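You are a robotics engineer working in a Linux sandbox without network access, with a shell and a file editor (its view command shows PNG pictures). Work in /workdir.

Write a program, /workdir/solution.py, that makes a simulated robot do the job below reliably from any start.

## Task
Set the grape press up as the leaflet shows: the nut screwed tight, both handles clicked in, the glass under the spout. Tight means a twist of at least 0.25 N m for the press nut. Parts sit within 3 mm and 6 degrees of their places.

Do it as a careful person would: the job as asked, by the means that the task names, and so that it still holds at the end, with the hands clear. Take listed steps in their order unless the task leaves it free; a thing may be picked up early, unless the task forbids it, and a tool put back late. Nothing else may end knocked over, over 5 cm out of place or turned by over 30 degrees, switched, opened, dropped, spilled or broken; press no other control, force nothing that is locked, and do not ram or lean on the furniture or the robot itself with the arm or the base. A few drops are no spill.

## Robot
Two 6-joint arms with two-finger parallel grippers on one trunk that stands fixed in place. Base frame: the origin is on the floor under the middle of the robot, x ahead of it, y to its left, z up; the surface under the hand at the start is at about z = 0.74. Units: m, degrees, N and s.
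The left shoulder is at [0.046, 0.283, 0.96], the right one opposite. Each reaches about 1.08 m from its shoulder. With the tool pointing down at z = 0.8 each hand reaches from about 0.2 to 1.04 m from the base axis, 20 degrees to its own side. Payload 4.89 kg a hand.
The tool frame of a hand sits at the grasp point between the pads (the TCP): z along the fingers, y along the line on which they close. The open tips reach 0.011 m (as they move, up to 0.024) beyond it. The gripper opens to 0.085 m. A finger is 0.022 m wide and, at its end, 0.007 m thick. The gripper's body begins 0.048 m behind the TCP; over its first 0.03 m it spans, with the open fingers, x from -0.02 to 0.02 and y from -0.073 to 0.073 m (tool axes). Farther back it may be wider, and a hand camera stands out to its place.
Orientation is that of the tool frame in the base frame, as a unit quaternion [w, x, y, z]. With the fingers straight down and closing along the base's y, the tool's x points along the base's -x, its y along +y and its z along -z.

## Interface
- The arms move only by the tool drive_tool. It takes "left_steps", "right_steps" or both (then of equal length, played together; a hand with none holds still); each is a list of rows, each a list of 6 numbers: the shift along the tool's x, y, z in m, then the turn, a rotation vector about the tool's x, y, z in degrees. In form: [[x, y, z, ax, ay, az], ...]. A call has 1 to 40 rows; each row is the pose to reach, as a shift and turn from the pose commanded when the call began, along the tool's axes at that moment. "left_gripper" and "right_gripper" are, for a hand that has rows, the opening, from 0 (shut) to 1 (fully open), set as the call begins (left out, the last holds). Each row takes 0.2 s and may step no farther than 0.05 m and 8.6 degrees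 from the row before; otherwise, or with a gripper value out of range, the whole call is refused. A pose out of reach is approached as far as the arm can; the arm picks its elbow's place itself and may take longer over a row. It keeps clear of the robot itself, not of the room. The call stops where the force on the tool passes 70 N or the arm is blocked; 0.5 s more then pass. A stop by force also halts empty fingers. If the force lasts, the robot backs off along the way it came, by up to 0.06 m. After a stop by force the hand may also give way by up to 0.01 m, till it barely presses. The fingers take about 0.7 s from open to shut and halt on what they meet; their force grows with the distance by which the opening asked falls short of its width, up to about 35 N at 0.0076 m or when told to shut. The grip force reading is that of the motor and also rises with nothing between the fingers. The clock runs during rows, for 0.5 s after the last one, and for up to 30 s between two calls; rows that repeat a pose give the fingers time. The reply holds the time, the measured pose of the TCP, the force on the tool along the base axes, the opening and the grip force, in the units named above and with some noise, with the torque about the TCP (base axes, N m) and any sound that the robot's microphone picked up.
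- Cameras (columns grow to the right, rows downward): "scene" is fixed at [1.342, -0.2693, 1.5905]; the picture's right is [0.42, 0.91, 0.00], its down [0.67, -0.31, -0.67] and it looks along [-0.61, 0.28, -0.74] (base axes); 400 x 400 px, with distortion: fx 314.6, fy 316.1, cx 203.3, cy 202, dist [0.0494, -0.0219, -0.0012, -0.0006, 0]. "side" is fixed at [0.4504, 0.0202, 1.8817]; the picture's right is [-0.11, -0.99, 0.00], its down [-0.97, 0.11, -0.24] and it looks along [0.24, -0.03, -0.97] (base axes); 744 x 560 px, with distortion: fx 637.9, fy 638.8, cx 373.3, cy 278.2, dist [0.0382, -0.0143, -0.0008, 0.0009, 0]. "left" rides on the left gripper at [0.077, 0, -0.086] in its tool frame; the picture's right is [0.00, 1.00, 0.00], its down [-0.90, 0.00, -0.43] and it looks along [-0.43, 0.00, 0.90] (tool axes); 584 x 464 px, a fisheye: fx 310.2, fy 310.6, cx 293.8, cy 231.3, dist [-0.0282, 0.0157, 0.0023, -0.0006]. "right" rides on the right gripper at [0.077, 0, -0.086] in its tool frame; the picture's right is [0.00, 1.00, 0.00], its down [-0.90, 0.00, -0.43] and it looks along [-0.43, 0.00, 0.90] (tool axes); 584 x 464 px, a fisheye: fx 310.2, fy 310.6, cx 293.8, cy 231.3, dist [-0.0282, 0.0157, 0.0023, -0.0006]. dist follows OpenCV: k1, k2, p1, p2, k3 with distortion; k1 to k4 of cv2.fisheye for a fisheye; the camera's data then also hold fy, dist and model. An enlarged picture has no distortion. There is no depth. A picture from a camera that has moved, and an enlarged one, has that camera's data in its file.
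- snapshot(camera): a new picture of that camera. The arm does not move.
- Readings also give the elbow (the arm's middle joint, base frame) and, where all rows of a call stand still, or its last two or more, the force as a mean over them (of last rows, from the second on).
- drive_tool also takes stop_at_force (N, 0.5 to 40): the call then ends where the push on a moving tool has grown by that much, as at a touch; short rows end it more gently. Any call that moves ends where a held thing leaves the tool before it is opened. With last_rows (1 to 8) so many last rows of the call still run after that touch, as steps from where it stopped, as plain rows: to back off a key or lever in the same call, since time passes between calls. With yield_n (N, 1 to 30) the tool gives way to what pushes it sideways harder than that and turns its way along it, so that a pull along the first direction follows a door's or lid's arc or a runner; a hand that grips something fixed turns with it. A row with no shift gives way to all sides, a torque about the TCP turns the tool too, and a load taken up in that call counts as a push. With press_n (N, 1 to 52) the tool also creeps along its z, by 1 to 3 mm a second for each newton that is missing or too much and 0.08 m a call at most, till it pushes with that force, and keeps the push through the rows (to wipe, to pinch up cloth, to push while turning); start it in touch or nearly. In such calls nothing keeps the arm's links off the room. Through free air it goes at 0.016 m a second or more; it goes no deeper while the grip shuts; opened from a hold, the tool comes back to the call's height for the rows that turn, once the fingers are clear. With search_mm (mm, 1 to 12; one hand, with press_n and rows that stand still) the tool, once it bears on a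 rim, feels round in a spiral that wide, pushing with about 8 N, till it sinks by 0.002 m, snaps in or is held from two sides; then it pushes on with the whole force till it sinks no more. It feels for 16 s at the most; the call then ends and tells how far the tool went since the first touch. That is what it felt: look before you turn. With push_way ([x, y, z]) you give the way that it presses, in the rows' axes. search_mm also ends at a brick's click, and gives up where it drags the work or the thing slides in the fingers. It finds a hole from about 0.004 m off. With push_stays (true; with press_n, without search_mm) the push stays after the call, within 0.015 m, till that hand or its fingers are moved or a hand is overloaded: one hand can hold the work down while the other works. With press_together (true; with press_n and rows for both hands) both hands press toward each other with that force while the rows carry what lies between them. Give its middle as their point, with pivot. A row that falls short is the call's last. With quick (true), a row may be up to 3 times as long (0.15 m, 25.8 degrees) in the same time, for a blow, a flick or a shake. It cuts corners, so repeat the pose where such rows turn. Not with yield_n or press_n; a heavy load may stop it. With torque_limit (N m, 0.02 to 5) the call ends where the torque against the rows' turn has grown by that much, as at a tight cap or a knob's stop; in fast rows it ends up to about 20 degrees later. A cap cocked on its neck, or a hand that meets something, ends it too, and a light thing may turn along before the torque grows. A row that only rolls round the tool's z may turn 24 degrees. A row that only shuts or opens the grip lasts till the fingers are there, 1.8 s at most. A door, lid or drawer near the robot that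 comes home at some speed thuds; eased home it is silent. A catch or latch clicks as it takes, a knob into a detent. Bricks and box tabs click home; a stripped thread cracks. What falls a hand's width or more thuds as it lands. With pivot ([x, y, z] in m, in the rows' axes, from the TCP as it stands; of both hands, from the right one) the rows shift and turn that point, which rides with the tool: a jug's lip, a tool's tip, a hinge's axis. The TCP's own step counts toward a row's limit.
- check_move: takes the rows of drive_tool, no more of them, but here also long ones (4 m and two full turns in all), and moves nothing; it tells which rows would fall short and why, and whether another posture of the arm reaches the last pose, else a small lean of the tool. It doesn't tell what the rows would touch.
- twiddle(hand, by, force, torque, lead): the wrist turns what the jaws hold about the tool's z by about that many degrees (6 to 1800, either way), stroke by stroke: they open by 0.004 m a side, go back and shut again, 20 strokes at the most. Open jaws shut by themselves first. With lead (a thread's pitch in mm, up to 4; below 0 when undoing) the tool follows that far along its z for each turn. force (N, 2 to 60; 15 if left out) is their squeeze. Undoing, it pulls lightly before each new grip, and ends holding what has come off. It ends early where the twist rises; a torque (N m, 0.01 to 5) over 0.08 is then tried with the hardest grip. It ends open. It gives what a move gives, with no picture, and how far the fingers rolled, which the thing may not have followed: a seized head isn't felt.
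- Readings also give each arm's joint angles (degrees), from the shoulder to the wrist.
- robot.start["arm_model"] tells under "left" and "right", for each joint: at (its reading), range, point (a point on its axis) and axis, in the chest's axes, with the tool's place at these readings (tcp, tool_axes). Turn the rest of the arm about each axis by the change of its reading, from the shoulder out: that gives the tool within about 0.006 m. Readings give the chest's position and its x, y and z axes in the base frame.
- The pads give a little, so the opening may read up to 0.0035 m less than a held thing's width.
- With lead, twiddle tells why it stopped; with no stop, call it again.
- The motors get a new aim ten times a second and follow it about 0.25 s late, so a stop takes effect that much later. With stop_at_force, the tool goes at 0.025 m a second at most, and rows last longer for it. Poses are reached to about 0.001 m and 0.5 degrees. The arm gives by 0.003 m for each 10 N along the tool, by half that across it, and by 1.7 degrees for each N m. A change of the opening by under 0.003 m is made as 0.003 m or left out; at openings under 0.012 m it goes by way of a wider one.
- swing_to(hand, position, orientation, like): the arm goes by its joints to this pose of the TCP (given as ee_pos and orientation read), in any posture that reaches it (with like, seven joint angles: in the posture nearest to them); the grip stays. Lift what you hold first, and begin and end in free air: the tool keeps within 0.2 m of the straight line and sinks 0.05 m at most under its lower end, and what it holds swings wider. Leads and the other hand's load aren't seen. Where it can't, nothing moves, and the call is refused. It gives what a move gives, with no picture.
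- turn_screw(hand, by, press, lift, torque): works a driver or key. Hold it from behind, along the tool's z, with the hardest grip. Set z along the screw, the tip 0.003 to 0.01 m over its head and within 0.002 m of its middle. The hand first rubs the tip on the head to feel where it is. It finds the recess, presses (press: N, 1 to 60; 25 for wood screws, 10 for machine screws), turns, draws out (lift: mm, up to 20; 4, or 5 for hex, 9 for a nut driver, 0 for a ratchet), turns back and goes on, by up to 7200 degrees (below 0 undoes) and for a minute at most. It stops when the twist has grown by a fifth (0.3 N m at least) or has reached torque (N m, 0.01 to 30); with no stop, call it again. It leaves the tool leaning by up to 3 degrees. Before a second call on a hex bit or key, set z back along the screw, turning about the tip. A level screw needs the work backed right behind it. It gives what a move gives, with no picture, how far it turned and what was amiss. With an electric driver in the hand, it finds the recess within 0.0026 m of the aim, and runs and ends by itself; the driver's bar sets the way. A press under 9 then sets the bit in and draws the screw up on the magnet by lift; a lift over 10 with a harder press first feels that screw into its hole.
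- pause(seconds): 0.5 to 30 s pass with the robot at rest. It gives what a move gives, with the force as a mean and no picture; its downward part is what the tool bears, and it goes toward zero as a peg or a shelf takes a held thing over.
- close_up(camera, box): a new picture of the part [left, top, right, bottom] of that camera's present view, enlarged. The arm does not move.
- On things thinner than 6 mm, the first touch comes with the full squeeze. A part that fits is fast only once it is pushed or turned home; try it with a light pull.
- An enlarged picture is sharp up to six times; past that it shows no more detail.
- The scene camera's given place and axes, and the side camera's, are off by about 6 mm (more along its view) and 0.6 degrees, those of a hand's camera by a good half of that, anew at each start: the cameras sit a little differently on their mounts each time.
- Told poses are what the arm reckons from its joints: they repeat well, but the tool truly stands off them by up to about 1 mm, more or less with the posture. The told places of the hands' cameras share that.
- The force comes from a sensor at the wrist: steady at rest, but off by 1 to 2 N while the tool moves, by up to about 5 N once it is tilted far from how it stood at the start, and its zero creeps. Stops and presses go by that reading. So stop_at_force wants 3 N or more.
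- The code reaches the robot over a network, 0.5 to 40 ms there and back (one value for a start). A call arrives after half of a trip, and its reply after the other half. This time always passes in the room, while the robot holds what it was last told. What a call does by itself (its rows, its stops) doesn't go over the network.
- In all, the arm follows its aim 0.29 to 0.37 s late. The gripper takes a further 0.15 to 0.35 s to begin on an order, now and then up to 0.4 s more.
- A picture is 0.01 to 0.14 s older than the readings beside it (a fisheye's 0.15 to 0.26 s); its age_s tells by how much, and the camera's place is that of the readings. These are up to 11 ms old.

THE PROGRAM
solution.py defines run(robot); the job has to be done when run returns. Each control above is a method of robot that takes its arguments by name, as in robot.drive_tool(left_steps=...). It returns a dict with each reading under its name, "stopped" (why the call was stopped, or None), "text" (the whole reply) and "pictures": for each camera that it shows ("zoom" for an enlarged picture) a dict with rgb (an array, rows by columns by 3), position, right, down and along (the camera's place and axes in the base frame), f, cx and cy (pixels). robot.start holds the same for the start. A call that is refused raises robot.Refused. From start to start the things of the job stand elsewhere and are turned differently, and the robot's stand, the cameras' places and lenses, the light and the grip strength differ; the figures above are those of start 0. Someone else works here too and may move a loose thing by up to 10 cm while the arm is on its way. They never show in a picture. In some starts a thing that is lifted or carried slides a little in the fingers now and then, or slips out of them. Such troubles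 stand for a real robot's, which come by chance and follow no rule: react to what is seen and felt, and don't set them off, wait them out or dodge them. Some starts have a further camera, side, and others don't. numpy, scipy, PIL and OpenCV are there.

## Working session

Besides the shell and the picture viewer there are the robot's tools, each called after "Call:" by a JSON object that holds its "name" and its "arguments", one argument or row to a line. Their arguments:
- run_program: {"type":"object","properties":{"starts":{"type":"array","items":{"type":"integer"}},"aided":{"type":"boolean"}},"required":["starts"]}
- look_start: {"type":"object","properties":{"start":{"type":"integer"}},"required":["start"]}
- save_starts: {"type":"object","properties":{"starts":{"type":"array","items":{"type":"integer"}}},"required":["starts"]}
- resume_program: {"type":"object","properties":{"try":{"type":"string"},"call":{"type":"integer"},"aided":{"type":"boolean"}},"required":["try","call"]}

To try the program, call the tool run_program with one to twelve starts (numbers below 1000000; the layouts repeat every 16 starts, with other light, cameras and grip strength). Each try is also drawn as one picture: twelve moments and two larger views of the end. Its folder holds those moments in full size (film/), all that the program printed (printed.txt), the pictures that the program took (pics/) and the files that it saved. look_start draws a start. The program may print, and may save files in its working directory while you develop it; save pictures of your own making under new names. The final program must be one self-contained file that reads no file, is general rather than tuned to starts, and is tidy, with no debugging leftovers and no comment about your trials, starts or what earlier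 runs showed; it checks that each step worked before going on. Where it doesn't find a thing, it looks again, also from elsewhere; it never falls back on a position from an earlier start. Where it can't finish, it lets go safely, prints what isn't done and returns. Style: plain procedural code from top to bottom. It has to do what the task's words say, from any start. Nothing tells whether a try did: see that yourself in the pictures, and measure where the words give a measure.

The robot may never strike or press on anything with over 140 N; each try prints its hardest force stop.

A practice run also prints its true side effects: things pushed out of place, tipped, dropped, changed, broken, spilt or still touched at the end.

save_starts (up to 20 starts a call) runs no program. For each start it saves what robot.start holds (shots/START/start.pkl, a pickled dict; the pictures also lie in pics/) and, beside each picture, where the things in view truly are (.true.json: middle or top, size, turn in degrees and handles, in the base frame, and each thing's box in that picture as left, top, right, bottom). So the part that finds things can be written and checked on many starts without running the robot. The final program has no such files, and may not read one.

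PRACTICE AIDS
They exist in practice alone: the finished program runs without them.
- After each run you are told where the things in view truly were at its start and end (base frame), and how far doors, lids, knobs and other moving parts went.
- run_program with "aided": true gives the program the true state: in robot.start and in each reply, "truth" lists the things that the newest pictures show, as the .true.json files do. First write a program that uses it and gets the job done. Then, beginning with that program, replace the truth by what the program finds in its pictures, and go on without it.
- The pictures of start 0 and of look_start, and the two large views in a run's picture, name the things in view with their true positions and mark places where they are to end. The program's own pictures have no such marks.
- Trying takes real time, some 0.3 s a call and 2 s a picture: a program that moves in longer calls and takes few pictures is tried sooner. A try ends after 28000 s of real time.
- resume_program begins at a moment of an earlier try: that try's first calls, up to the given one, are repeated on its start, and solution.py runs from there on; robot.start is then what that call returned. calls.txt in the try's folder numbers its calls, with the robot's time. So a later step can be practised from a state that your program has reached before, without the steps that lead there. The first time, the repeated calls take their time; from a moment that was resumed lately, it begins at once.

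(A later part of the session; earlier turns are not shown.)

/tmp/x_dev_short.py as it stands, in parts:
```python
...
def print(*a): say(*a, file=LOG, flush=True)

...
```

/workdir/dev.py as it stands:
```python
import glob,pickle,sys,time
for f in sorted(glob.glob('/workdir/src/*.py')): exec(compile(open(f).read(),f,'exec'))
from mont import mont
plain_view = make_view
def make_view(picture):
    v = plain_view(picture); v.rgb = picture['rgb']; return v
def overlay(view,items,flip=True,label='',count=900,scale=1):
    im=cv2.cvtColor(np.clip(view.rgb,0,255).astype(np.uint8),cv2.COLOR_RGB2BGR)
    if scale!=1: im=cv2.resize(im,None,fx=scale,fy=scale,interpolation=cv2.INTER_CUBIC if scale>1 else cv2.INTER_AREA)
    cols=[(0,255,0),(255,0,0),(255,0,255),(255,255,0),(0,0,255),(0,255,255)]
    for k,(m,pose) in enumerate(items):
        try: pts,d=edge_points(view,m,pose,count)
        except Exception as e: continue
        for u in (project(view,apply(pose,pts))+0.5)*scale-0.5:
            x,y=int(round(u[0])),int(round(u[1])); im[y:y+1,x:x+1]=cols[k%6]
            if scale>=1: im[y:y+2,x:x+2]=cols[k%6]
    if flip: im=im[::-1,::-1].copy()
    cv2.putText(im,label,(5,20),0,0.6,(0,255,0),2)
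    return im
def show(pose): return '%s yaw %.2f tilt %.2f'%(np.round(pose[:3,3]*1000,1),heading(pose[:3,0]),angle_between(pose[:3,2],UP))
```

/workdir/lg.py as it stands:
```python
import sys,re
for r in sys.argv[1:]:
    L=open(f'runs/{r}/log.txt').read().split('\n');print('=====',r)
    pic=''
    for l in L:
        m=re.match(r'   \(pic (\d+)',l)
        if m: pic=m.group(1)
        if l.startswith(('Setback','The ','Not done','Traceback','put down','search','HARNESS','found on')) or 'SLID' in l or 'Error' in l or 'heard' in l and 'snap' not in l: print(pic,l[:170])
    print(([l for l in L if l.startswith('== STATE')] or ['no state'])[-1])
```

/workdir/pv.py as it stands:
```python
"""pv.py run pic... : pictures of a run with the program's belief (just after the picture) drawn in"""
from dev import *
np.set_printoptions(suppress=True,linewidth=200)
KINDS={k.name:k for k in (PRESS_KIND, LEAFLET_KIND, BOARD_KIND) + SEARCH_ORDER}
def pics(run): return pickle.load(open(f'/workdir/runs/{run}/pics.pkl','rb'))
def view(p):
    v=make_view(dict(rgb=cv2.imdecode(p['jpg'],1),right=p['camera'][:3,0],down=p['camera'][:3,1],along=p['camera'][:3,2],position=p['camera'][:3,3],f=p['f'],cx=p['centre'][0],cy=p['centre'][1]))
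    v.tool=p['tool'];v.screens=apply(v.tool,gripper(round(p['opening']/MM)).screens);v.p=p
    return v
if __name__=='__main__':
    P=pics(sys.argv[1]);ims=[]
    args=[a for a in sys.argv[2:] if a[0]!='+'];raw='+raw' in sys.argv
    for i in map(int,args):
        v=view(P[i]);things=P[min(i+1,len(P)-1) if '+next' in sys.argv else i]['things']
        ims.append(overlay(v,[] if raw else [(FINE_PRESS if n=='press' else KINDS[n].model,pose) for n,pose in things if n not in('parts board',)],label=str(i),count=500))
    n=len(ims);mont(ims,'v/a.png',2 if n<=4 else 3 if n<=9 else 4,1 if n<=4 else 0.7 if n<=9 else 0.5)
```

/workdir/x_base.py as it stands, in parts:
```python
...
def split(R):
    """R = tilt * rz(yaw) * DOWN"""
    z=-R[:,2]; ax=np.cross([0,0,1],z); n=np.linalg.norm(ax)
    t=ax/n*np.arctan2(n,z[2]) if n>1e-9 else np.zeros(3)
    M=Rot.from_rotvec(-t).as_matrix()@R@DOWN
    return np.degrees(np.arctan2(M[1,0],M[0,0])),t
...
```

Call:
{"name": "run_program", "arguments": {
  "starts": [172,173,174,175,176,177,178,179,180,181,182,183],
  "aided": true
}}

```text
start 172: the program ran to its end; ended at 1217 s after 545 calls; force stops 0; side effects: none; picture: runs/034_start172/film.png
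truly, at the start (base frame, m): grape press middle [0.738, -0.121, 0.853], turned 0.0 degrees; half round board middle [0.556, 0.106, 0.762], turned -172.0 degrees; half round board middle [0.522, -0.38, 0.76], turned 175.0 degrees; notched block middle [0.681, 0.123, 0.761], turned 35.0 degrees; notched block middle [0.73, -0.349, 0.761], turned 44.0 degrees; notched block middle [0.77, 0.167, 0.761], turned 98.0 degrees; notched block middle [0.83, -0.332, 0.761], turned 39.0 degrees; thrust plate middle [0.659, 0.273, 0.762], turned -28.0 degrees; brass grate middle [0.711, -0.44, 0.771], turned -88.0 degrees; tasting glass middle [0.626, -0.474, 0.778], turned -132.0 degrees; press nut middle [0.752, -0.512, 0.758], turned -176.0 degrees; press handle middle [0.852, 0.116, 0.761], turned 162.0 degrees; press handle middle [0.795, 0.302, 0.761], turned -179.0 degrees; dark press parts board middle [0.708, -0.37, 0.752], turned -88.0 degrees; pale press parts board middle [0.73, 0.174, 0.754], turned -91.0 degrees
truly, at the end (base frame, m): grape press middle [0.738, -0.121, 0.853], turned 0.0 degrees; half round board middle [0.704, -0.151, 0.884], turned -179.0 degrees; half round board middle [0.703, -0.091, 0.884], turned 0.0 degrees; notched block middle [0.676, -0.122, 0.902], turned -89.0 degrees; notched block middle [0.73, -0.121, 0.902], turned 91.0 degrees; notched block middle [0.704, -0.148, 0.915], turned -179.0 degrees; notched block middle [0.702, -0.094, 0.915], turned 1.0 degrees; thrust plate middle [0.703, -0.12, 0.934], turned -68.0 degrees; brass grate middle [0.795, -0.121, 0.837], turned -180.0 degrees; tasting glass middle [0.836, -0.12, 0.78], turned 50.0 degrees; press nut middle [0.703, -0.121, 0.956], turned 149.0 degrees; press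 handle middle [0.744, -0.146, 0.979], turned 165.0 degrees; press handle middle [0.662, -0.096, 0.979], turned 156.0 degrees; dark press parts board middle [0.708, -0.37, 0.752], turned -88.0 degrees
truly, parts that move: blue gift box left inner wall turns from 90 (shut) to 0 (open) degrees: 0 at the start, 0 to 0 on the way, 0 at the end
checked True
open 0

start 173: the program ran to its end; ended at 1735 s after 732 calls; force stops 0; side effects: none; picture: runs/034_start173/film.png
truly, at the start (base frame, m): grape press middle [0.63, 0.1, 0.853], turned -90.0 degrees; half round board middle [0.447, 0.265, 0.76], turned 103.0 degrees; half round board middle [0.492, -0.092, 0.766], turned 89.0 degrees; notched block middle [0.668, 0.343, 0.761], turned -18.0 degrees; notched block middle [0.77, -0.047, 0.76], turned -121.0 degrees; notched block middle [0.792, 0.302, 0.749], turned 97.0 degrees; notched block middle [0.708, -0.138, 0.761], turned 158.0 degrees; thrust plate middle [0.446, 0.494, 0.758], turned 6.0 degrees; brass grate middle [0.63, -0.252, 0.771], turned -90.0 degrees; tasting glass middle [0.458, -0.246, 0.766], turned -109.0 degrees; press nut middle [0.75, -0.237, 0.764], turned -177.0 degrees; press handle middle [0.646, 0.438, 0.761], turned 161.0 degrees; press handle middle [0.578, 0.43, 0.761], turned -178.0 degrees; dark press parts board middle [0.63, -0.182, 0.752], turned -90.0 degrees; pale press parts board middle [0.613, 0.394, 0.754], turned -88.0 degrees; press leaflet middle [0.928, 0.303, 0.873], turned -93.0 degrees
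truly, at the end (base frame, m): grape press middle [0.631, 0.099, 0.853], turned -90.0 degrees; half round board middle [0.661, 0.134, 0.884], turned -89.0 degrees; half round board middle [0.6, 0.134, 0.884], turned 91.0 degrees; notched block middle [0.603, 0.133, 0.915], turned -89.0 degrees; notched block middle [0.631, 0.107, 0.902], turned -179.0 degrees; notched block middle [0.629, 0.161, 0.902], turned -180.0 degrees; notched block middle [0.657, 0.134, 0.915], turned -89.0 degrees; thrust plate middle [0.63, 0.134, 0.934], turned -45.0 degrees; brass grate middle [0.63, 0.043, 0.837], turned -90.0 degrees; tasting glass middle [0.631, 0.002, 0.78], turned -17.0 degrees; press nut middle [0.631, 0.134, 0.956], turned -126.0 degrees; press handle middle [0.603, 0.096, 0.979], turned 133.0 degrees; press handle middle [0.659, 0.173, 0.979], turned -155.0 degrees; pale press parts board middle [0.613, 0.394, 0.754], turned -88.0 degrees
truly, parts that move: blue gift box back wall turns from 90 (shut) to 0 (open) degrees: -0 at the start, -0 to -0 on the way, -0 at the end; blue gift box left inner wall turns from 90 (shut) to 0 (open) degrees: 0 at the start, 0 to 0 on the way, 0 at the end; blue gift box left wall top turns from 90 (shut) to 0 (open) degrees: 0 at the start, 0 to 0 on the way, 0 at the end; blue gift box left lid wing turns from 90 (shut) to 0 (open) degrees: 0 at the start, 0 to 0 on the way, 0 at the end; blue gift box left back ear turns from 90 (shut) to 0 (open) degrees: 0 at the start, 0 to 0 on the way, 0 at the end
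checked True
open 0

start 174: the program ran to its end; ended at 1322 s after 612 calls; force stops 0; side effects: none; picture: runs/034_start174/film.png
truly, at the start (base frame, m): grape press middle [0.68, -0.05, 0.853], turned -90.0 degrees; half round board middle [0.489, 0.166, 0.754], turned -100.0 degrees; half round board middle [0.503, -0.233, 0.761], turned 112.0 degrees; notched block middle [0.757, 0.334, 0.761], turned -85.0 degrees; notched block middle [0.636, -0.308, 0.761], turned 94.0 degrees; notched block middle [0.685, 0.218, 0.761], turned 4.0 degrees; notched block middle [0.803, -0.274, 0.761], turned -150.0 degrees; thrust plate middle [0.529, 0.293, 0.761], turned -146.0 degrees; brass grate middle [0.662, -0.414, 0.771], turned -92.0 degrees; tasting glass middle [0.544, -0.417, 0.778], turned -124.0 degrees; press nut middle [0.77, -0.458, 0.764], turned -45.0 degrees; press handle middle [0.68, 0.262, 0.761], turned -135.0 degrees; press handle middle [0.804, 0.334, 0.761], turned -163.0 degrees; dark press parts board middle [0.665, -0.344, 0.752], turned -92.0 degrees; pale press parts board middle [0.68, 0.232, 0.754], turned -90.0 degrees
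truly, at the end (base frame, m): grape press middle [0.68, -0.05, 0.853], turned -90.0 degrees; half round board middle [0.65, -0.015, 0.884], turned 90.0 degrees; half round board middle [0.71, -0.016, 0.884], turned -90.0 degrees; notched block middle [0.653, -0.015, 0.915], turned 90.0 degrees; notched block middle [0.706, -0.015, 0.915], turned -90.0 degrees; notched block middle [0.68, -0.042, 0.902], turned 0.0 degrees; notched block middle [0.681, 0.012, 0.902], turned 180.0 degrees; thrust plate middle [0.679, -0.015, 0.934], turned -174.0 degrees; brass grate middle [0.68, -0.107, 0.837], turned 90.0 degrees; tasting glass middle [0.68, -0.148, 0.78], turned -7.0 degrees; press nut middle [0.68, -0.015, 0.956], turned 66.0 degrees; press handle middle [0.699, 0.029, 0.979], turned 145.0 degrees; press handle middle [0.66, -0.059, 0.979], turned 166.0 degrees; dark press parts board middle [0.665, -0.344, 0.752], turned -92.0 degrees
truly, parts that move: blue gift box left back ear turns from 90 (shut) to 0 (open) degrees: 0 at the start, 0 to 0 on the way, 0 at the end; blue gift box left outer wall turns from 90 (shut) to 0 (open) degrees: -0 at the start, -0 to -0 on the way, -0 at the end
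checked True
open 0

start 175: the program ran to its end; ended at 1676 s after 772 calls; force stops 0; side effects: none; picture: runs/034_start175/film.png
truly, at the start (base frame, m): grape press middle [0.63, -0.05, 0.853], turned -90.0 degrees; half round board middle [0.49, 0.189, 0.766], turned 133.0 degrees; half round board middle [0.488, -0.313, 0.766], turned -38.0 degrees; notched block middle [0.718, 0.212, 0.761], turned 84.0 degrees; notched block middle [0.777, -0.44, 0.761], turned -11.0 degrees; notched block middle [0.613, 0.205, 0.761], turned 160.0 degrees; notched block middle [0.682, -0.247, 0.761], turned 163.0 degrees; thrust plate middle [0.519, 0.345, 0.762], turned -5.0 degrees; brass grate middle [0.63, -0.402, 0.771], turned -90.0 degrees; tasting glass middle [0.552, -0.442, 0.778], turned -78.0 degrees; press nut middle [0.743, -0.351, 0.764], turned -17.0 degrees; press handle middle [0.59, 0.288, 0.761], turned -156.0 degrees; press handle middle [0.692, 0.304, 0.761], turned 103.0 degrees; dark press parts board middle [0.63, -0.332, 0.752], turned -90.0 degrees; pale press parts board middle [0.614, 0.237, 0.754], turned -89.0 degrees
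truly, at the end (base frame, m): grape press middle [0.63, -0.05, 0.853], turned -90.0 degrees; half round board middle [0.66, -0.016, 0.884], turned -90.0 degrees; half round board middle [0.6, -0.016, 0.884], turned 90.0 degrees; notched block middle [0.63, 0.011, 0.902], turned 0.0 degrees; notched block middle [0.657, -0.017, 0.915], turned -90.0 degrees; notched block middle [0.63, -0.043, 0.902], turned 180.0 degrees; notched block middle [0.603, -0.016, 0.915], turned -89.0 degrees; thrust plate middle [0.629, -0.016, 0.934], turned -5.0 degrees; brass grate middle [0.631, -0.108, 0.837], turned 90.0 degrees; tasting glass middle [0.63, -0.149, 0.78], turned 24.0 degrees; press nut middle [0.63, -0.015, 0.956], turned 60.0 degrees; press handle middle [0.654, 0.026, 0.979], turned 140.0 degrees; press handle middle [0.606, -0.057, 0.979], turned -113.0 degrees; dark press parts board middle [0.63, -0.332, 0.752], turned -90.0 degrees
truly, parts that move: blue gift box left back ear turns from 90 (shut) to 0 (open) degrees: 0 at the start, 0 to 0 on the way, 0 at the end; blue gift box left lid wing turns from 90 (shut) to 0 (open) degrees: 0 at the start, 0 to 0 on the way, 0 at the end
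checked True
open 0

start 176: the program ran to its end; ended at 1203 s after 542 calls; force stops 0; side effects: none; picture: runs/034_start176/film.png
truly, at the start (base frame, m): grape press middle [0.666, -0.01, 0.853], turned 177.0 degrees; half round board middle [0.611, 0.258, 0.759], turned 96.0 degrees; half round board middle [0.622, -0.21, 0.764], turned -40.0 degrees; notched block middle [0.823, 0.386, 0.761], turned 0.0 degrees; notched block middle [0.761, -0.249, 0.761], turned 66.0 degrees; notched block middle [0.818, 0.334, 0.761], turned -172.0 degrees; notched block middle [0.908, -0.163, 0.761], turned 131.0 degrees; thrust plate middle [0.635, 0.381, 0.761], turned -88.0 degrees; brass grate middle [0.78, -0.352, 0.771], turned -90.0 degrees; tasting glass middle [0.619, -0.375, 0.773], turned -168.0 degrees; press nut middle [0.857, -0.39, 0.764], turned -173.0 degrees; press handle middle [0.919, 0.285, 0.761], turned 116.0 degrees; press handle middle [0.88, 0.233, 0.761], turned 163.0 degrees; dark press parts board middle [0.78, -0.282, 0.752], turned -90.0 degrees; pale press parts board middle [0.785, 0.278, 0.754], turned -89.0 degrees
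truly, at the end (base frame, m): grape press middle [0.666, -0.011, 0.853], turned 177.0 degrees; half round board middle [0.703, 0.018, 0.884], turned -2.0 degrees; half round board middle [0.699, -0.043, 0.884], turned 177.0 degrees; notched block middle [0.703, 0.014, 0.915], turned 176.0 degrees; notched block middle [0.674, -0.011, 0.902], turned 86.0 degrees; notched block middle [0.699, -0.039, 0.915], turned -3.0 degrees; notched block middle [0.728, -0.014, 0.902], turned -93.0 degrees; thrust plate middle [0.701, -0.012, 0.934], turned -113.0 degrees; brass grate middle [0.609, -0.008, 0.837], turned -3.0 degrees; tasting glass middle [0.568, -0.005, 0.78], turned -153.0 degrees; press nut middle [0.701, -0.012, 0.956], turned 120.0 degrees; press handle middle [0.677, 0.029, 0.979], turned 71.0 degrees; press handle middle [0.725, -0.054, 0.979], turned 160.0 degrees
truly, parts that move: blue gift box front wall turns from 90 (shut) to 0 (open) degrees: 0 at the start, 0 to 0 on the way, 0 at the end; blue gift box left inner wall turns from 90 (shut) to 0 (open) degrees: 0 at the start, 0 to 0 on the way, 0 at the end; blue gift box right inner wall turns from 90 (shut) to 0 (open) degrees: 0 at the start, 0 to 0 on the way, 0 at the end
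checked True
open 0

start 177: the program ran to its end; ended at 1237 s after 565 calls; force stops 0; side effects: none; picture: runs/034_start177/film.png
truly, at the start (base frame, m): grape press middle [0.657, -0.058, 0.853], turned -178.0 degrees; half round board middle [0.625, 0.206, 0.766], turned -103.0 degrees; half round board middle [0.544, -0.263, 0.754], turned 128.0 degrees; notched block middle [0.705, 0.177, 0.761], turned -90.0 degrees; notched block middle [0.681, -0.272, 0.761], turned -118.0 degrees; notched block middle [0.809, 0.186, 0.761], turned 38.0 degrees; notched block middle [0.854, -0.267, 0.761], turned -133.0 degrees; thrust plate middle [0.656, 0.339, 0.762], turned 142.0 degrees; brass grate middle [0.737, -0.401, 0.771], turned -96.0 degrees; tasting glass middle [0.652, -0.393, 0.778], turned -96.0 degrees; press nut middle [0.825, -0.417, 0.764], turned 2.0 degrees; press handle middle [0.883, 0.3, 0.756], turned -11.0 degrees; press handle middle [0.796, 0.301, 0.761], turned -136.0 degrees; dark press parts board middle [0.744, -0.331, 0.752], turned -96.0 degrees; pale press parts board middle [0.73, 0.232, 0.754], turned -90.0 degrees
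truly, at the end (base frame, m): grape press middle [0.657, -0.058, 0.853], turned -178.0 degrees; half round board middle [0.691, -0.028, 0.884], turned 2.0 degrees; half round board middle [0.693, -0.088, 0.884], turned -179.0 degrees; notched block middle [0.719, -0.058, 0.902], turned -88.0 degrees; notched block middle [0.666, -0.059, 0.902], turned -88.0 degrees; notched block middle [0.691, -0.031, 0.915], turned 2.0 degrees; notched block middle [0.694, -0.085, 0.915], turned -178.0 degrees; thrust plate middle [0.693, -0.059, 0.934], turned 127.0 degrees; brass grate middle [0.601, -0.06, 0.837], turned 2.0 degrees; tasting glass middle [0.559, -0.061, 0.78], turned -93.0 degrees; press nut middle [0.692, -0.057, 0.956], turned -29.0 degrees; press handle middle [0.65, -0.034, 0.979], turned 158.0 degrees; press handle middle [0.734, -0.08, 0.979], turned 171.0 degrees
truly, parts that move: blue gift box left inner wall turns from 90 (shut) to 0 (open) degrees: 0 at the start, 0 to 0 on the way, 0 at the end; blue gift box right front ear turns from 90 (shut) to 0 (open) degrees: -0 at the start, -0 to -0 on the way, -0 at the end
checked True
open 0

start 178: the program ran to its end; ended at 1409 s after 648 calls; force stops 0; side effects: none; picture: runs/034_start178/film.png
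truly, at the start (base frame, m): grape press middle [0.647, 0.052, 0.853], turned -1.0 degrees; half round board middle [0.497, 0.238, 0.76], turned 46.0 degrees; half round board middle [0.561, -0.135, 0.766], turned -168.0 degrees; notched block middle [0.81, 0.28, 0.761], turned 48.0 degrees; notched block middle [0.803, -0.204, 0.761], turned 92.0 degrees; notched block middle [0.795, 0.4, 0.761], turned 136.0 degrees; notched block middle [0.716, -0.213, 0.761], turned 91.0 degrees; thrust plate middle [0.543, 0.393, 0.762], turned 166.0 degrees; brass grate middle [0.662, -0.299, 0.771], turned -93.0 degrees; tasting glass middle [0.526, -0.31, 0.778], turned -156.0 degrees; press nut middle [0.799, -0.327, 0.764], turned 25.0 degrees; press handle middle [0.691, 0.28, 0.761], turned 165.0 degrees; press handle middle [0.745, 0.252, 0.761], turned -169.0 degrees; pale press parts board middle [0.68, 0.332, 0.754], turned -90.0 degrees; dark press parts board middle [0.665, -0.229, 0.752], turned -93.0 degrees
truly, at the end (base frame, m): grape press middle [0.647, 0.052, 0.853], turned -1.0 degrees; half round board middle [0.612, 0.021, 0.884], turned 179.0 degrees; half round board middle [0.612, 0.083, 0.884], turned -1.0 degrees; notched block middle [0.584, 0.052, 0.902], turned -91.0 degrees; notched block middle [0.612, 0.079, 0.915], turned -1.0 degrees; notched block middle [0.611, 0.026, 0.915], turned 179.0 degrees; notched block middle [0.639, 0.051, 0.902], turned 89.0 degrees; thrust plate middle [0.611, 0.052, 0.934], turned 138.0 degrees; brass grate middle [0.703, 0.051, 0.837], turned -1.0 degrees; tasting glass middle [0.744, 0.051, 0.78], turned 1.0 degrees; press nut middle [0.612, 0.052, 0.956], turned -57.0 degrees; press handle middle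 [0.585, 0.092, 0.979], turned 142.0 degrees; press handle middle [0.638, 0.012, 0.979], turned 143.0 degrees; pale press parts board middle [0.68, 0.332, 0.754], turned -90.0 degrees
truly, parts that move: blue gift box front wall turns from 90 (shut) to 0 (open) degrees: 0 at the start, 0 to 0 on the way, 0 at the end; blue gift box left inner wall turns from 90 (shut) to 0 (open) degrees: 0 at the start, 0 to 0 on the way, 0 at the end
checked True
open 0

start 179: the program ran to its end; ended at 1423 s after 637 calls; force stops 0; side effects: none; picture: runs/034_start179/film.png
truly, at the start (base frame, m): grape press middle [0.63, 0.1, 0.853], turned -90.0 degrees; half round board middle [0.491, 0.363, 0.766], turned -18.0 degrees; half round board middle [0.442, -0.08, 0.754], turned 87.0 degrees; notched block middle [0.62, 0.342, 0.761], turned 73.0 degrees; notched block middle [0.587, -0.093, 0.761], turned -166.0 degrees; notched block middle [0.765, 0.329, 0.761], turned 60.0 degrees; notched block middle [0.726, -0.269, 0.761], turned 157.0 degrees; thrust plate middle [0.517, 0.471, 0.762], turned 116.0 degrees; brass grate middle [0.63, -0.252, 0.771], turned -90.0 degrees; tasting glass middle [0.532, -0.308, 0.778], turned -72.0 degrees; press nut middle [0.76, -0.14, 0.764], turned -115.0 degrees; press handle middle [0.687, 0.315, 0.761], turned 109.0 degrees; press handle middle [0.698, 0.392, 0.761], turned -166.0 degrees; dark press parts board middle [0.63, -0.182, 0.752], turned -90.0 degrees; pale press parts board middle [0.63, 0.382, 0.754], turned -90.0 degrees; press leaflet middle [0.915, 0.296, 0.873], turned -91.0 degrees
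truly, at the end (base frame, m): grape press middle [0.631, 0.1, 0.853], turned -90.0 degrees; half round board middle [0.661, 0.135, 0.884], turned -90.0 degrees; half round board middle [0.601, 0.135, 0.884], turned 90.0 degrees; notched block middle [0.631, 0.108, 0.902], turned 0.0 degrees; notched block middle [0.631, 0.162, 0.902], turned 179.0 degrees; notched block middle [0.658, 0.134, 0.915], turned 90.0 degrees; notched block middle [0.603, 0.135, 0.915], turned -90.0 degrees; thrust plate middle [0.63, 0.135, 0.934], turned 88.0 degrees; brass grate middle [0.631, 0.043, 0.837], turned 90.0 degrees; tasting glass middle [0.631, 0.003, 0.78], turned 13.0 degrees; press nut middle [0.631, 0.135, 0.956], turned -142.0 degrees; press handle middle [0.669, 0.165, 0.979], turned 165.0 degrees; press handle middle [0.593, 0.106, 0.979], turned 150.0 degrees; pale press parts board middle [0.63, 0.382, 0.754], turned -90.0 degrees
checked True
open 0

start 180: the program ran to its end; ended at 1211 s after 538 calls; force stops 0; side effects: none; picture: runs/034_start180/film.png
truly, at the start (base frame, m): grape press middle [0.78, 0.0, 0.853], turned -90.0 degrees; half round board middle [0.637, 0.224, 0.766], turned -114.0 degrees; half round board middle [0.659, -0.242, 0.766], turned 30.0 degrees; notched block middle [0.845, 0.401, 0.761], turned 47.0 degrees; notched block middle [0.753, -0.235, 0.761], turned -89.0 degrees; notched block middle [0.852, 0.23, 0.761], turned 59.0 degrees; notched block middle [0.834, -0.208, 0.761], turned 151.0 degrees; thrust plate middle [0.592, 0.373, 0.757], turned 98.0 degrees; brass grate middle [0.779, -0.36, 0.771], turned -89.0 degrees; tasting glass middle [0.617, -0.407, 0.773], turned -28.0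 degrees; press nut middle [0.934, -0.353, 0.762], turned 141.0 degrees; press handle middle [0.798, 0.316, 0.761], turned 111.0 degrees; press handle middle [0.783, 0.264, 0.761], turned 172.0 degrees; pale press parts board middle [0.768, 0.295, 0.754], turned -91.0 degrees
truly, at the end (base frame, m): grape press middle [0.78, 0.0, 0.853], turned -90.0 degrees; half round board middle [0.811, 0.035, 0.884], turned -90.0 degrees; half round board middle [0.75, 0.034, 0.884], turned 90.0 degrees; notched block middle [0.753, 0.036, 0.915], turned -90.0 degrees; notched block middle [0.806, 0.035, 0.915], turned -90.0 degrees; notched block middle [0.781, 0.008, 0.902], turned 0.0 degrees; notched block middle [0.78, 0.063, 0.902], turned 180.0 degrees; thrust plate middle [0.779, 0.035, 0.934], turned 87.0 degrees; brass grate middle [0.779, -0.058, 0.837], turned 90.0 degrees; tasting glass middle [0.78, -0.098, 0.78], turned 82.0 degrees; press nut middle [0.78, 0.035, 0.956], turned -138.0 degrees; press handle middle [0.744, 0.003, 0.979], turned 125.0 degrees; press handle middle [0.816, 0.067, 0.979], turned 174.0 degrees
truly, parts that move: blue gift box left front ear turns from 90 (shut) to 0 (open) degrees: -0 at the start, -0 to -0 on the way, -0 at the end; blue gift box front wall turns from 90 (shut) to 0 (open) degrees: 0 at the start, 0 to 0 on the way, 0 at the end
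checked True
open 0

start 181: the program ran to its end; ended at 1390 s after 656 calls; force stops 0; side effects: none; picture: runs/034_start181/film.png
truly, at the start (base frame, m): grape press middle [0.764, -0.055, 0.853], turned -90.0 degrees; half round board middle [0.574, 0.122, 0.762], turned -77.0 degrees; half round board middle [0.572, -0.223, 0.764], turned 2.0 degrees; notched block middle [0.86, 0.341, 0.761], turned -89.0 degrees; notched block middle [0.773, -0.337, 0.761], turned 179.0 degrees; notched block middle [0.867, 0.18, 0.761], turned 72.0 degrees; notched block middle [0.737, -0.253, 0.761], turned -90.0 degrees; thrust plate middle [0.594, 0.37, 0.76], turned -134.0 degrees; brass grate middle [0.73, -0.402, 0.771], turned -90.0 degrees; tasting glass middle [0.653, -0.436, 0.778], turned 101.0 degrees; press nut middle [0.848, -0.283, 0.764], turned -6.0 degrees; press handle middle [0.671, 0.241, 0.761], turned -168.0 degrees; press handle middle [0.674, 0.127, 0.761], turned 85.0 degrees; pale press parts board middle [0.739, 0.239, 0.754], turned -93.0 degrees; dark press parts board middle [0.73, -0.332, 0.752], turned -90.0 degrees
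truly, at the end (base frame, m): grape press middle [0.794, -0.052, 0.853], turned -90.0 degrees; half round board middle [0.826, -0.018, 0.884], turned -90.0 degrees; half round board middle [0.765, -0.017, 0.884], turned 90.0 degrees; notched block middle [0.821, -0.017, 0.915], turned 89.0 degrees; notched block middle [0.796, 0.01, 0.902], turned 179.0 degrees; notched block middle [0.767, -0.016, 0.915], turned 89.0 degrees; notched block middle [0.796, -0.044, 0.902], turned 179.0 degrees; thrust plate middle [0.794, -0.016, 0.934], turned -175.0 degrees; brass grate middle [0.793, -0.109, 0.837], turned 90.0 degrees; tasting glass middle [0.793, -0.15, 0.78], turned -160.0 degrees; press nut middle [0.794, -0.017, 0.956], turned 37.0 degrees; press handle middle [0.833, 0.012, 0.979], turned 149.0 degrees; press handle middle [0.756, -0.045, 0.979], turned 150.0 degrees
truly, parts that move: blue gift box left wall top turns from 90 (shut) to 0 (open) degrees: 0 at the start, 0 to 0 on the way, 0 at the end; blue gift box left inner wall turns from 90 (shut) to 0 (open) degrees: 0 at the start, 0 to 0 on the way, 0 at the end
checked True
open 0

start 182: the program ran to its end; ended at 2967 s after 1360 calls; force stops 0; side effects: none; picture: runs/034_start182/film.png
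truly, at the start (base frame, m): grape press middle [0.73, 0.1, 0.853], turned -90.0 degrees; half round board middle [0.621, 0.336, 0.766], turned -91.0 degrees; half round board middle [0.607, -0.129, 0.766], turned -147.0 degrees; notched block middle [0.816, 0.47, 0.761], turned 145.0 degrees; notched block middle [0.707, -0.18, 0.761], turned 75.0 degrees; notched block middle [0.885, 0.295, 0.749], turned -101.0 degrees; notched block middle [0.854, -0.109, 0.761], turned 131.0 degrees; thrust plate middle [0.619, 0.469, 0.762], turned -115.0 degrees; brass grate middle [0.737, -0.262, 0.771], turned -90.0 degrees; tasting glass middle [0.603, -0.26, 0.778], turned 37.0 degrees; press nut middle [0.9, -0.243, 0.758], turned -68.0 degrees; press handle middle [0.795, 0.37, 0.761], turned 89.0 degrees; press handle middle [0.822, 0.318, 0.761], turned 76.0 degrees; dark press parts board middle [0.737, -0.192, 0.752], turned -90.0 degrees; pale press parts board middle [0.721, 0.392, 0.754], turned -91.0 degrees
truly, at the end (base frame, m): grape press middle [0.73, 0.1, 0.853], turned -90.0 degrees; half round board middle [0.76, 0.136, 0.884], turned -90.0 degrees; half round board middle [0.699, 0.135, 0.884], turned 90.0 degrees; notched block middle [0.702, 0.135, 0.915], turned 90.0 degrees; notched block middle [0.757, 0.134, 0.915], turned 89.0 degrees; notched block middle [0.73, 0.108, 0.902], turned -1.0 degrees; notched block middle [0.73, 0.162, 0.902], turned 180.0 degrees; thrust plate middle [0.729, 0.135, 0.934], turned -148.0 degrees; brass grate middle [0.73, 0.043, 0.837], turned -90.0 degrees; tasting glass middle [0.73, 0.002, 0.78], turned 17.0 degrees; press nut middle [0.73, 0.135, 0.956], turned 36.0 degrees; press handle middle [0.769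, 0.163, 0.979], turned 75.0 degrees; press handle middle [0.691, 0.107, 0.979], turned 75.0 degrees; pale press parts board middle [0.721, 0.392, 0.754], turned -91.0 degrees
truly, parts that move: blue gift box back wall turns from 90 (shut) to 0 (open) degrees: -0 at the start, -0 to -0 on the way, -0 at the end; blue gift box left back ear turns from 90 (shut) to 0 (open) degrees: 0 at the start, 0 to 0 on the way, 0 at the end; blue gift box left lid wing turns from 90 (shut) to 0 (open) degrees: 0 at the start, 0 to 0 on the way, 0 at the end
checked False
open 1

start 183: the program ran to its end; ended at 1525 s after 688 calls; force stops 0; side effects: none; picture: runs/034_start183/film.png
truly, at the start (base frame, m): grape press middle [0.687, -0.034, 0.853], turned -177.0 degrees; half round board middle [0.638, 0.2, 0.766], turned -149.0 degrees; half round board middle [0.634, -0.311, 0.766], turned 123.0 degrees; notched block middle [0.749, 0.215, 0.761], turned 84.0 degrees; notched block middle [0.885, -0.454, 0.761], turned -117.0 degrees; notched block middle [0.864, 0.097, 0.76], turned -86.0 degrees; notched block middle [0.879, -0.244, 0.761], turned 96.0 degrees; thrust plate middle [0.631, 0.337, 0.761], turned 141.0 degrees; brass grate middle [0.749, -0.412, 0.771], turned -87.0 degrees; tasting glass middle [0.638, -0.459, 0.778], turned -22.0 degrees; press nut middle [0.758, -0.243, 0.764], turned -94.0 degrees; press handle middle [0.885, 0.234, 0.761], turned 77.0 degrees; press handle middle [0.909, 0.168, 0.761], turned 155.0 degrees; dark press parts board middle [0.745, -0.342, 0.752], turned -87.0 degrees; pale press parts board middle [0.78, 0.232, 0.754], turned -90.0 degrees
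truly, at the end (base frame, m): grape press middle [0.687, -0.034, 0.853], turned -177.0 degrees; half round board middle [0.72, -0.002, 0.884], turned 3.0 degrees; half round board middle [0.724, -0.063, 0.884], turned -177.0 degrees; notched block middle [0.724, -0.059, 0.915], turned 4.0 degrees; notched block middle [0.72, -0.005, 0.915], turned -177.0 degrees; notched block middle [0.695, -0.034, 0.902], turned -87.0 degrees; notched block middle [0.749, -0.031, 0.902], turned -87.0 degrees; thrust plate middle [0.722, -0.032, 0.934], turned 127.0 degrees; brass grate middle [0.63, -0.038, 0.837], turned 3.0 degrees; tasting glass middle [0.589, -0.04, 0.78], turned 4.0 degrees; press nut middle [0.722, -0.032, 0.956], turned 154.0 degrees; press handle middle [0.679, -0.012, 0.979], turned 164.0 degrees; press handle middle [0.765, -0.053, 0.979], turned 177.0 degrees
truly, parts that move: blue gift box left lid wing turns from 90 (shut) to 0 (open) degrees: 0 at the start, 0 to 0 on the way, 0 at the end; blue gift box back wall turns from 90 (shut) to 0 (open) degrees: -0 at the start, -0 to -0 on the way, -0 at the end; blue gift box tuck flap turns from 90 (shut) to 0 (open) degrees: -0 at the start, -0 to -0 on the way, -0 at the end; blue gift box lid turns from 90 (shut) to 0 (open) degrees: -0 at the start, -0 to -0 on the way, -0 at the end
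checked True
open 0
```

```bash
cd /workdir && python lg.py $(ls runs | grep ^034) 2>&1 | grep -v SLID | cut -c1-150
```

```text
===== 034_start172
123 The nut is tight at 0.53 N m.
== STATE open0 call 517 t 1170.0 real 1089 cpu 113
===== 034_start173
45 Setback: the half round board has slipped out of the fingers
72 Setback: the notched block has moved
80 Setback: the notched block has slipped out of the fingers
99 Setback: the notched block has slipped out of the fingers
180 The nut is tight at 0.46 N m.
197 put down handle [530.2 355.9 761.5] yaw -171.0 tilt 90.0
== STATE open0 call 712 t 1704.5 real 1674 cpu 335
===== 034_start174
124 The nut is tight at 0.43 N m.
166 The glass isn't in its place.
166 Setback: a part has to be set again
== STATE open0 call 592 t 1291.0 real 1235 cpu 138
===== 034_start175
79 Setback: the notched block has moved
107 Setback: the notched block doesn't go in
109 put down notched block [530.3 200.4 761.9] yaw 179.8 tilt 0.1
142    [434 drive_tool: stopped in row 16 (left hand): the held thing left the tool | ['heard: thud']]
142 Setback: the thrust plate has slipped out of the fingers
179 The nut is tight at 0.59 N m.
195    [675 drive_tool: stopped in row 10 (left hand): the held thing left the tool | ['heard: thud, thud']]
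195 Setback: the handle has slipped out of the fingers
== STATE open0 call 752 t 1645.3 real 1499 cpu 192
===== 034_start176
124 The nut is tight at 0.56 N m.
== STATE open0 call 522 t 1172.0 real 1114 cpu 115
===== 034_start177
124 The nut is tight at 0.53 N m.
141 put down handle [645.2 195.7 761.4] yaw -1.0 tilt 90.1
== STATE open0 call 545 t 1206.2 real 1190 cpu 128
===== 034_start178
64 Setback: the half round board doesn't go in
66 put down half round board [595.6 292.1 756. ] yaw 179.9 tilt 0.2
145 The nut is tight at 0.62 N m.
== STATE open0 call 619 t 1358.9 real 1306 cpu 128
===== 034_start179
38    [89 drive_tool: stopped in row 4 (right hand): the held thing left the tool | ['heard: thud']]
38 Setback: the grate has slipped out of the fingers
47 The grate isn't in its place.
60 put down grate [ 526.2 -181.8  754.6] yaw -1.8 tilt 90.2
152 The nut is tight at 0.49 N m.
169 put down handle [544.3 382.4 761.2] yaw 108.5 tilt 90.1
== STATE open0 call 617 t 1390.6 real 1305 cpu 170
===== 034_start180
124 The nut is tight at 0.43 N m.
== STATE open0 call 518 t 1180.7 real 1133 cpu 117
===== 034_start181
81 Setback: the notched block doesn't go in
83 put down notched block [779.3 167.  768.8] yaw 179.8 tilt 0.3
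152 The nut is tight at 0.48 N m.
== STATE open0 call 636 t 1356.7 real 1244 cpu 124
===== 034_start182
36    [86 drive_tool: stopped in row 9 (right hand): the held thing left the tool | ['heard: thud']]
36 Setback: the grate has slipped out of the fingers
43 found on the press grate [760.  201.9 871.7] yaw 39.0 tilt 96.0 0.43
104 Setback: the notched block has slipped out of the fingers
150 The nut is tight at 0.47 N m.
186 Setback: the glass has slipped out of the fingers
211 The grate isn't in its place.
246 Setback: no loose grate is to be seen
302 Setback: no loose grate is to be seen
334 Setback: no loose grate is to be seen
403 Setback: no loose grate is to be seen
461 Setback: no loose grate is to be seen
515 Setback: no loose grate is to be seen
547 Setback: no loose grate is to be seen
== STATE setback10 call 1358 t 2959.2 real 2542 cpu 637
===== 034_start183
64 Setback: the half round board doesn't go in
66 put down half round board [822.1 166.6 760.2] yaw -0.1 tilt 0.4
151 The nut is tight at 0.49 N m.
156 put down handle [695.6 196.8 761.2] yaw -146.4 tilt 89.9
173 put down handle [694.5 197.4 760.8] yaw -148.6 tilt 89.7
== STATE open0 call 668 t 1491.9 real 1355 cpu 163
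```

```bash
cd /workdir && grep -n "grate" runs/034_start182/log.txt | head -24 | cut -c1-140; grep -n -B22 -A3 "The grate isn't" runs/034_start182/log.txt | cut -c1-140; grep -c "doesn't go in" runs/02[678]*/log.txt runs/03[04]*/log.txt | grep -v ":0"
```

```text
47:found grate's holder [ 736.5 -262.6  751.8] yaw 90.4 tilt 0.0 0.63
60:refit grate [ 736.6 -261.   752.2] yaw 90.1 tilt 1.4 0.51 [0.45 0.49]
69:Setback: the grate has slipped out of the fingers
79:found on the press grate [760.  201.9 871.7] yaw 39.0 tilt 96.0 0.43
82:refit grate [763.1 205.5 868.5] yaw 160.5 tilt 89.7 0.14 [0.13 0.15]
87:found grate [731.3 -70.5 753.2] yaw 101.9 tilt 84.8 0.74
90:refit grate [731.1 -70.4 752.1] yaw 68.6 tilt 81.8 0.68 [0.52 0.75]
110:refit grate [729.5  42.6 818.3] yaw -89.0 tilt 1.8 0.5 [0.47 0.53]
111:SITS grate [-0.8 -0.1 -0.1] -1.7
566:refit grate [729.2  42.6 818.1] yaw -91.9 tilt 1.4 0.36 [0.34 0.4 ]
572:refit grate [729.2  42.1 818.5] yaw -91.3 tilt 1.6 0.36 [0.32 0.38 0.39 0.4 ]
573:refit grate [729.2  42.1 818.5] yaw -91.3 tilt 1.6 0.36 [0.32 0.38 0.39 0.4 ]
574:The grate isn't in its place.
588:found grate [618.9 249.9 777.8] yaw -91.4 tilt 116.6 0.59
591:refit grate [620.  248.9 776.6] yaw -99.2 tilt 114.7 0.04 [0.03 0.04]
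596:found grate [834.3 -22.1 790.3] yaw 50.7 tilt 177.3 0.48
599:refit grate [837.8 -22.5 791.9] yaw 45.2 tilt 168.9 0.05 [0.04 0.05]
604:found grate [742.3  72.3 778.6] yaw -95.7 tilt 140.5 0.44
607:refit grate [743.6  72.6 778.7] yaw -98.3 tilt 140.2 0.04 [0.04 0.04]
611:found grate [ 880.  -184.2  768.4] yaw 89.1 tilt 99.7 0.62
614:refit grate [ 881.5 -186.4  763.6] yaw 96.7 tilt 105.0 0.06 [0.05 0.07]
619:found grate [1052.2 -427.2  773.5] yaw 89.9 tilt 145.0 0.61
622:refit grate [1049.1 -430.1  775.8] yaw 76.9 tilt 147.3 0.05 [0.04 0.04]
623:Setback: no loose grate is to be seen
552-   (pic 201 call 633 t=1410) 
553-   (pic 202 call 635 t=1413) 
554-   (pic 203 call 637 t=1415) 
555-press [-0.5 -0.6 -0.1 -0.0 -0.1 0.1] [0.63 0.69 0.64]
556-   (pic 204 call 639 t=1418) 
557-   (pic 205 call 641 t=1422) 
558-press [-0.5 0.6 0.1 -0.0 0.0 -0.5] [0.62 0.69]
559-refit handle [768.1 162.5 979.9] yaw 61.0 tilt 0.2 0.65 [0.64 0.65]
560-SITS handle [-0.6 -0.3 -0.2] 0.2
561-refit handle [689.7 107.4 980.8] yaw 55.7 tilt 0.1 0.62 [0.42 0.7 ]
562-SITS handle [-0.   0.2  0. ] 0.3
563-   (pic 206 call 643 t=1424) 
564-   (pic 207 call 645 t=1427) 
565-press [0.8 -0.2 -0.2 -0.0 -0.0 0.4] [0.66 0.63]
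566-refit grate [729.2  42.6 818.1] yaw -91.9 tilt 1.4 0.36 [0.34 0.4 ]
567-   (pic 208 call 647 t=1428) 
568-   (pic 209 call 649 t=1431) 
569-   (pic 210 call 651 t=1432) 
570-   (pic 211 call 653 t=1434) 
571-press [-0.0 -0.3 0.3 0.0 0.0 -0.0] [0.6  0.68 0.65 0.62]
572-refit grate [729.2  42.1 818.5] yaw -91.3 tilt 1.6 0.36 [0.32 0.38 0.39 0.4 ]
573-refit grate [729.2  42.1 818.5] yaw -91.3 tilt 1.6 0.36 [0.32 0.38 0.39 0.4 ]
574:The grate isn't in its place.
575-   (pic 212 call 655 t=1438) 
576-   (pic 213 call 657 t=1440) 
577-   (pic 214 call 659 t=1442) 
runs/027_start119/log.txt:1
runs/028_start131/log.txt:3
runs/028_start156/log.txt:1
runs/034_start175/log.txt:1
runs/034_start178/log.txt:1
runs/034_start181/log.txt:1
runs/034_start183/log.txt:1
```

```bash
cd /workdir && python pv.py 034_start182 206 207 209 210; cat > /tmp/g4.py <<'EOF'
import glob,re,collections,numpy as np
S=collections.defaultdict(list)
for f in sorted(glob.glob('/workdir/runs/0[23][0-9]_*/log.txt')):
    r=f.split('/')[-2]
    if r[:3] not in('026','027','028','030','034'): continue
    L=open(f).read().split('\n');seen=collections.Counter()
    for i,l in enumerate(L):
        m=re.match(r'refit (.*?) \[(.*?)\] yaw (\S+) tilt (\S+) (\S+) \[(.*)\]',l)
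        if m and L[i+1].startswith('SITS'):
            S[m.group(1),r[:3]=='034'].append(float(m.group(5)))
for k,v in sorted(S.items()): print(k,len(v),np.percentile(v,[0,5,25,50,75]).round(2))
EOF
python /tmp/g4.py
```

```text
('glass', False) 86 [0.48 0.52 0.55 0.57 0.59]
('glass', True) 27 [0.52 0.53 0.55 0.57 0.6 ]
('grate', False) 126 [0.39 0.45 0.51 0.56 0.59]
('grate', True) 31 [0.42 0.43 0.5  0.56 0.6 ]
('half round board', False) 560 [0.43 0.56 0.63 0.67 0.71]
('half round board', True) 181 [0.52 0.57 0.63 0.67 0.7 ]
('handle', False) 328 [0.33 0.64 0.7  0.74 0.77]
('handle', True) 105 [0.58 0.64 0.71 0.75 0.78]
('notched block', False) 426 [0.51 0.62 0.69 0.74 0.79]
('notched block', True) 213 [0.52 0.63 0.69 0.74 0.79]
('nut', False) 69 [0.58 0.61 0.63 0.65 0.67]
('nut', True) 24 [0.59 0.6  0.64 0.66 0.68]
('thrust plate', False) 47 [0.5  0.56 0.61 0.63 0.65]
('thrust plate', True) 24 [0.49 0.57 0.61 0.62 0.65]
```

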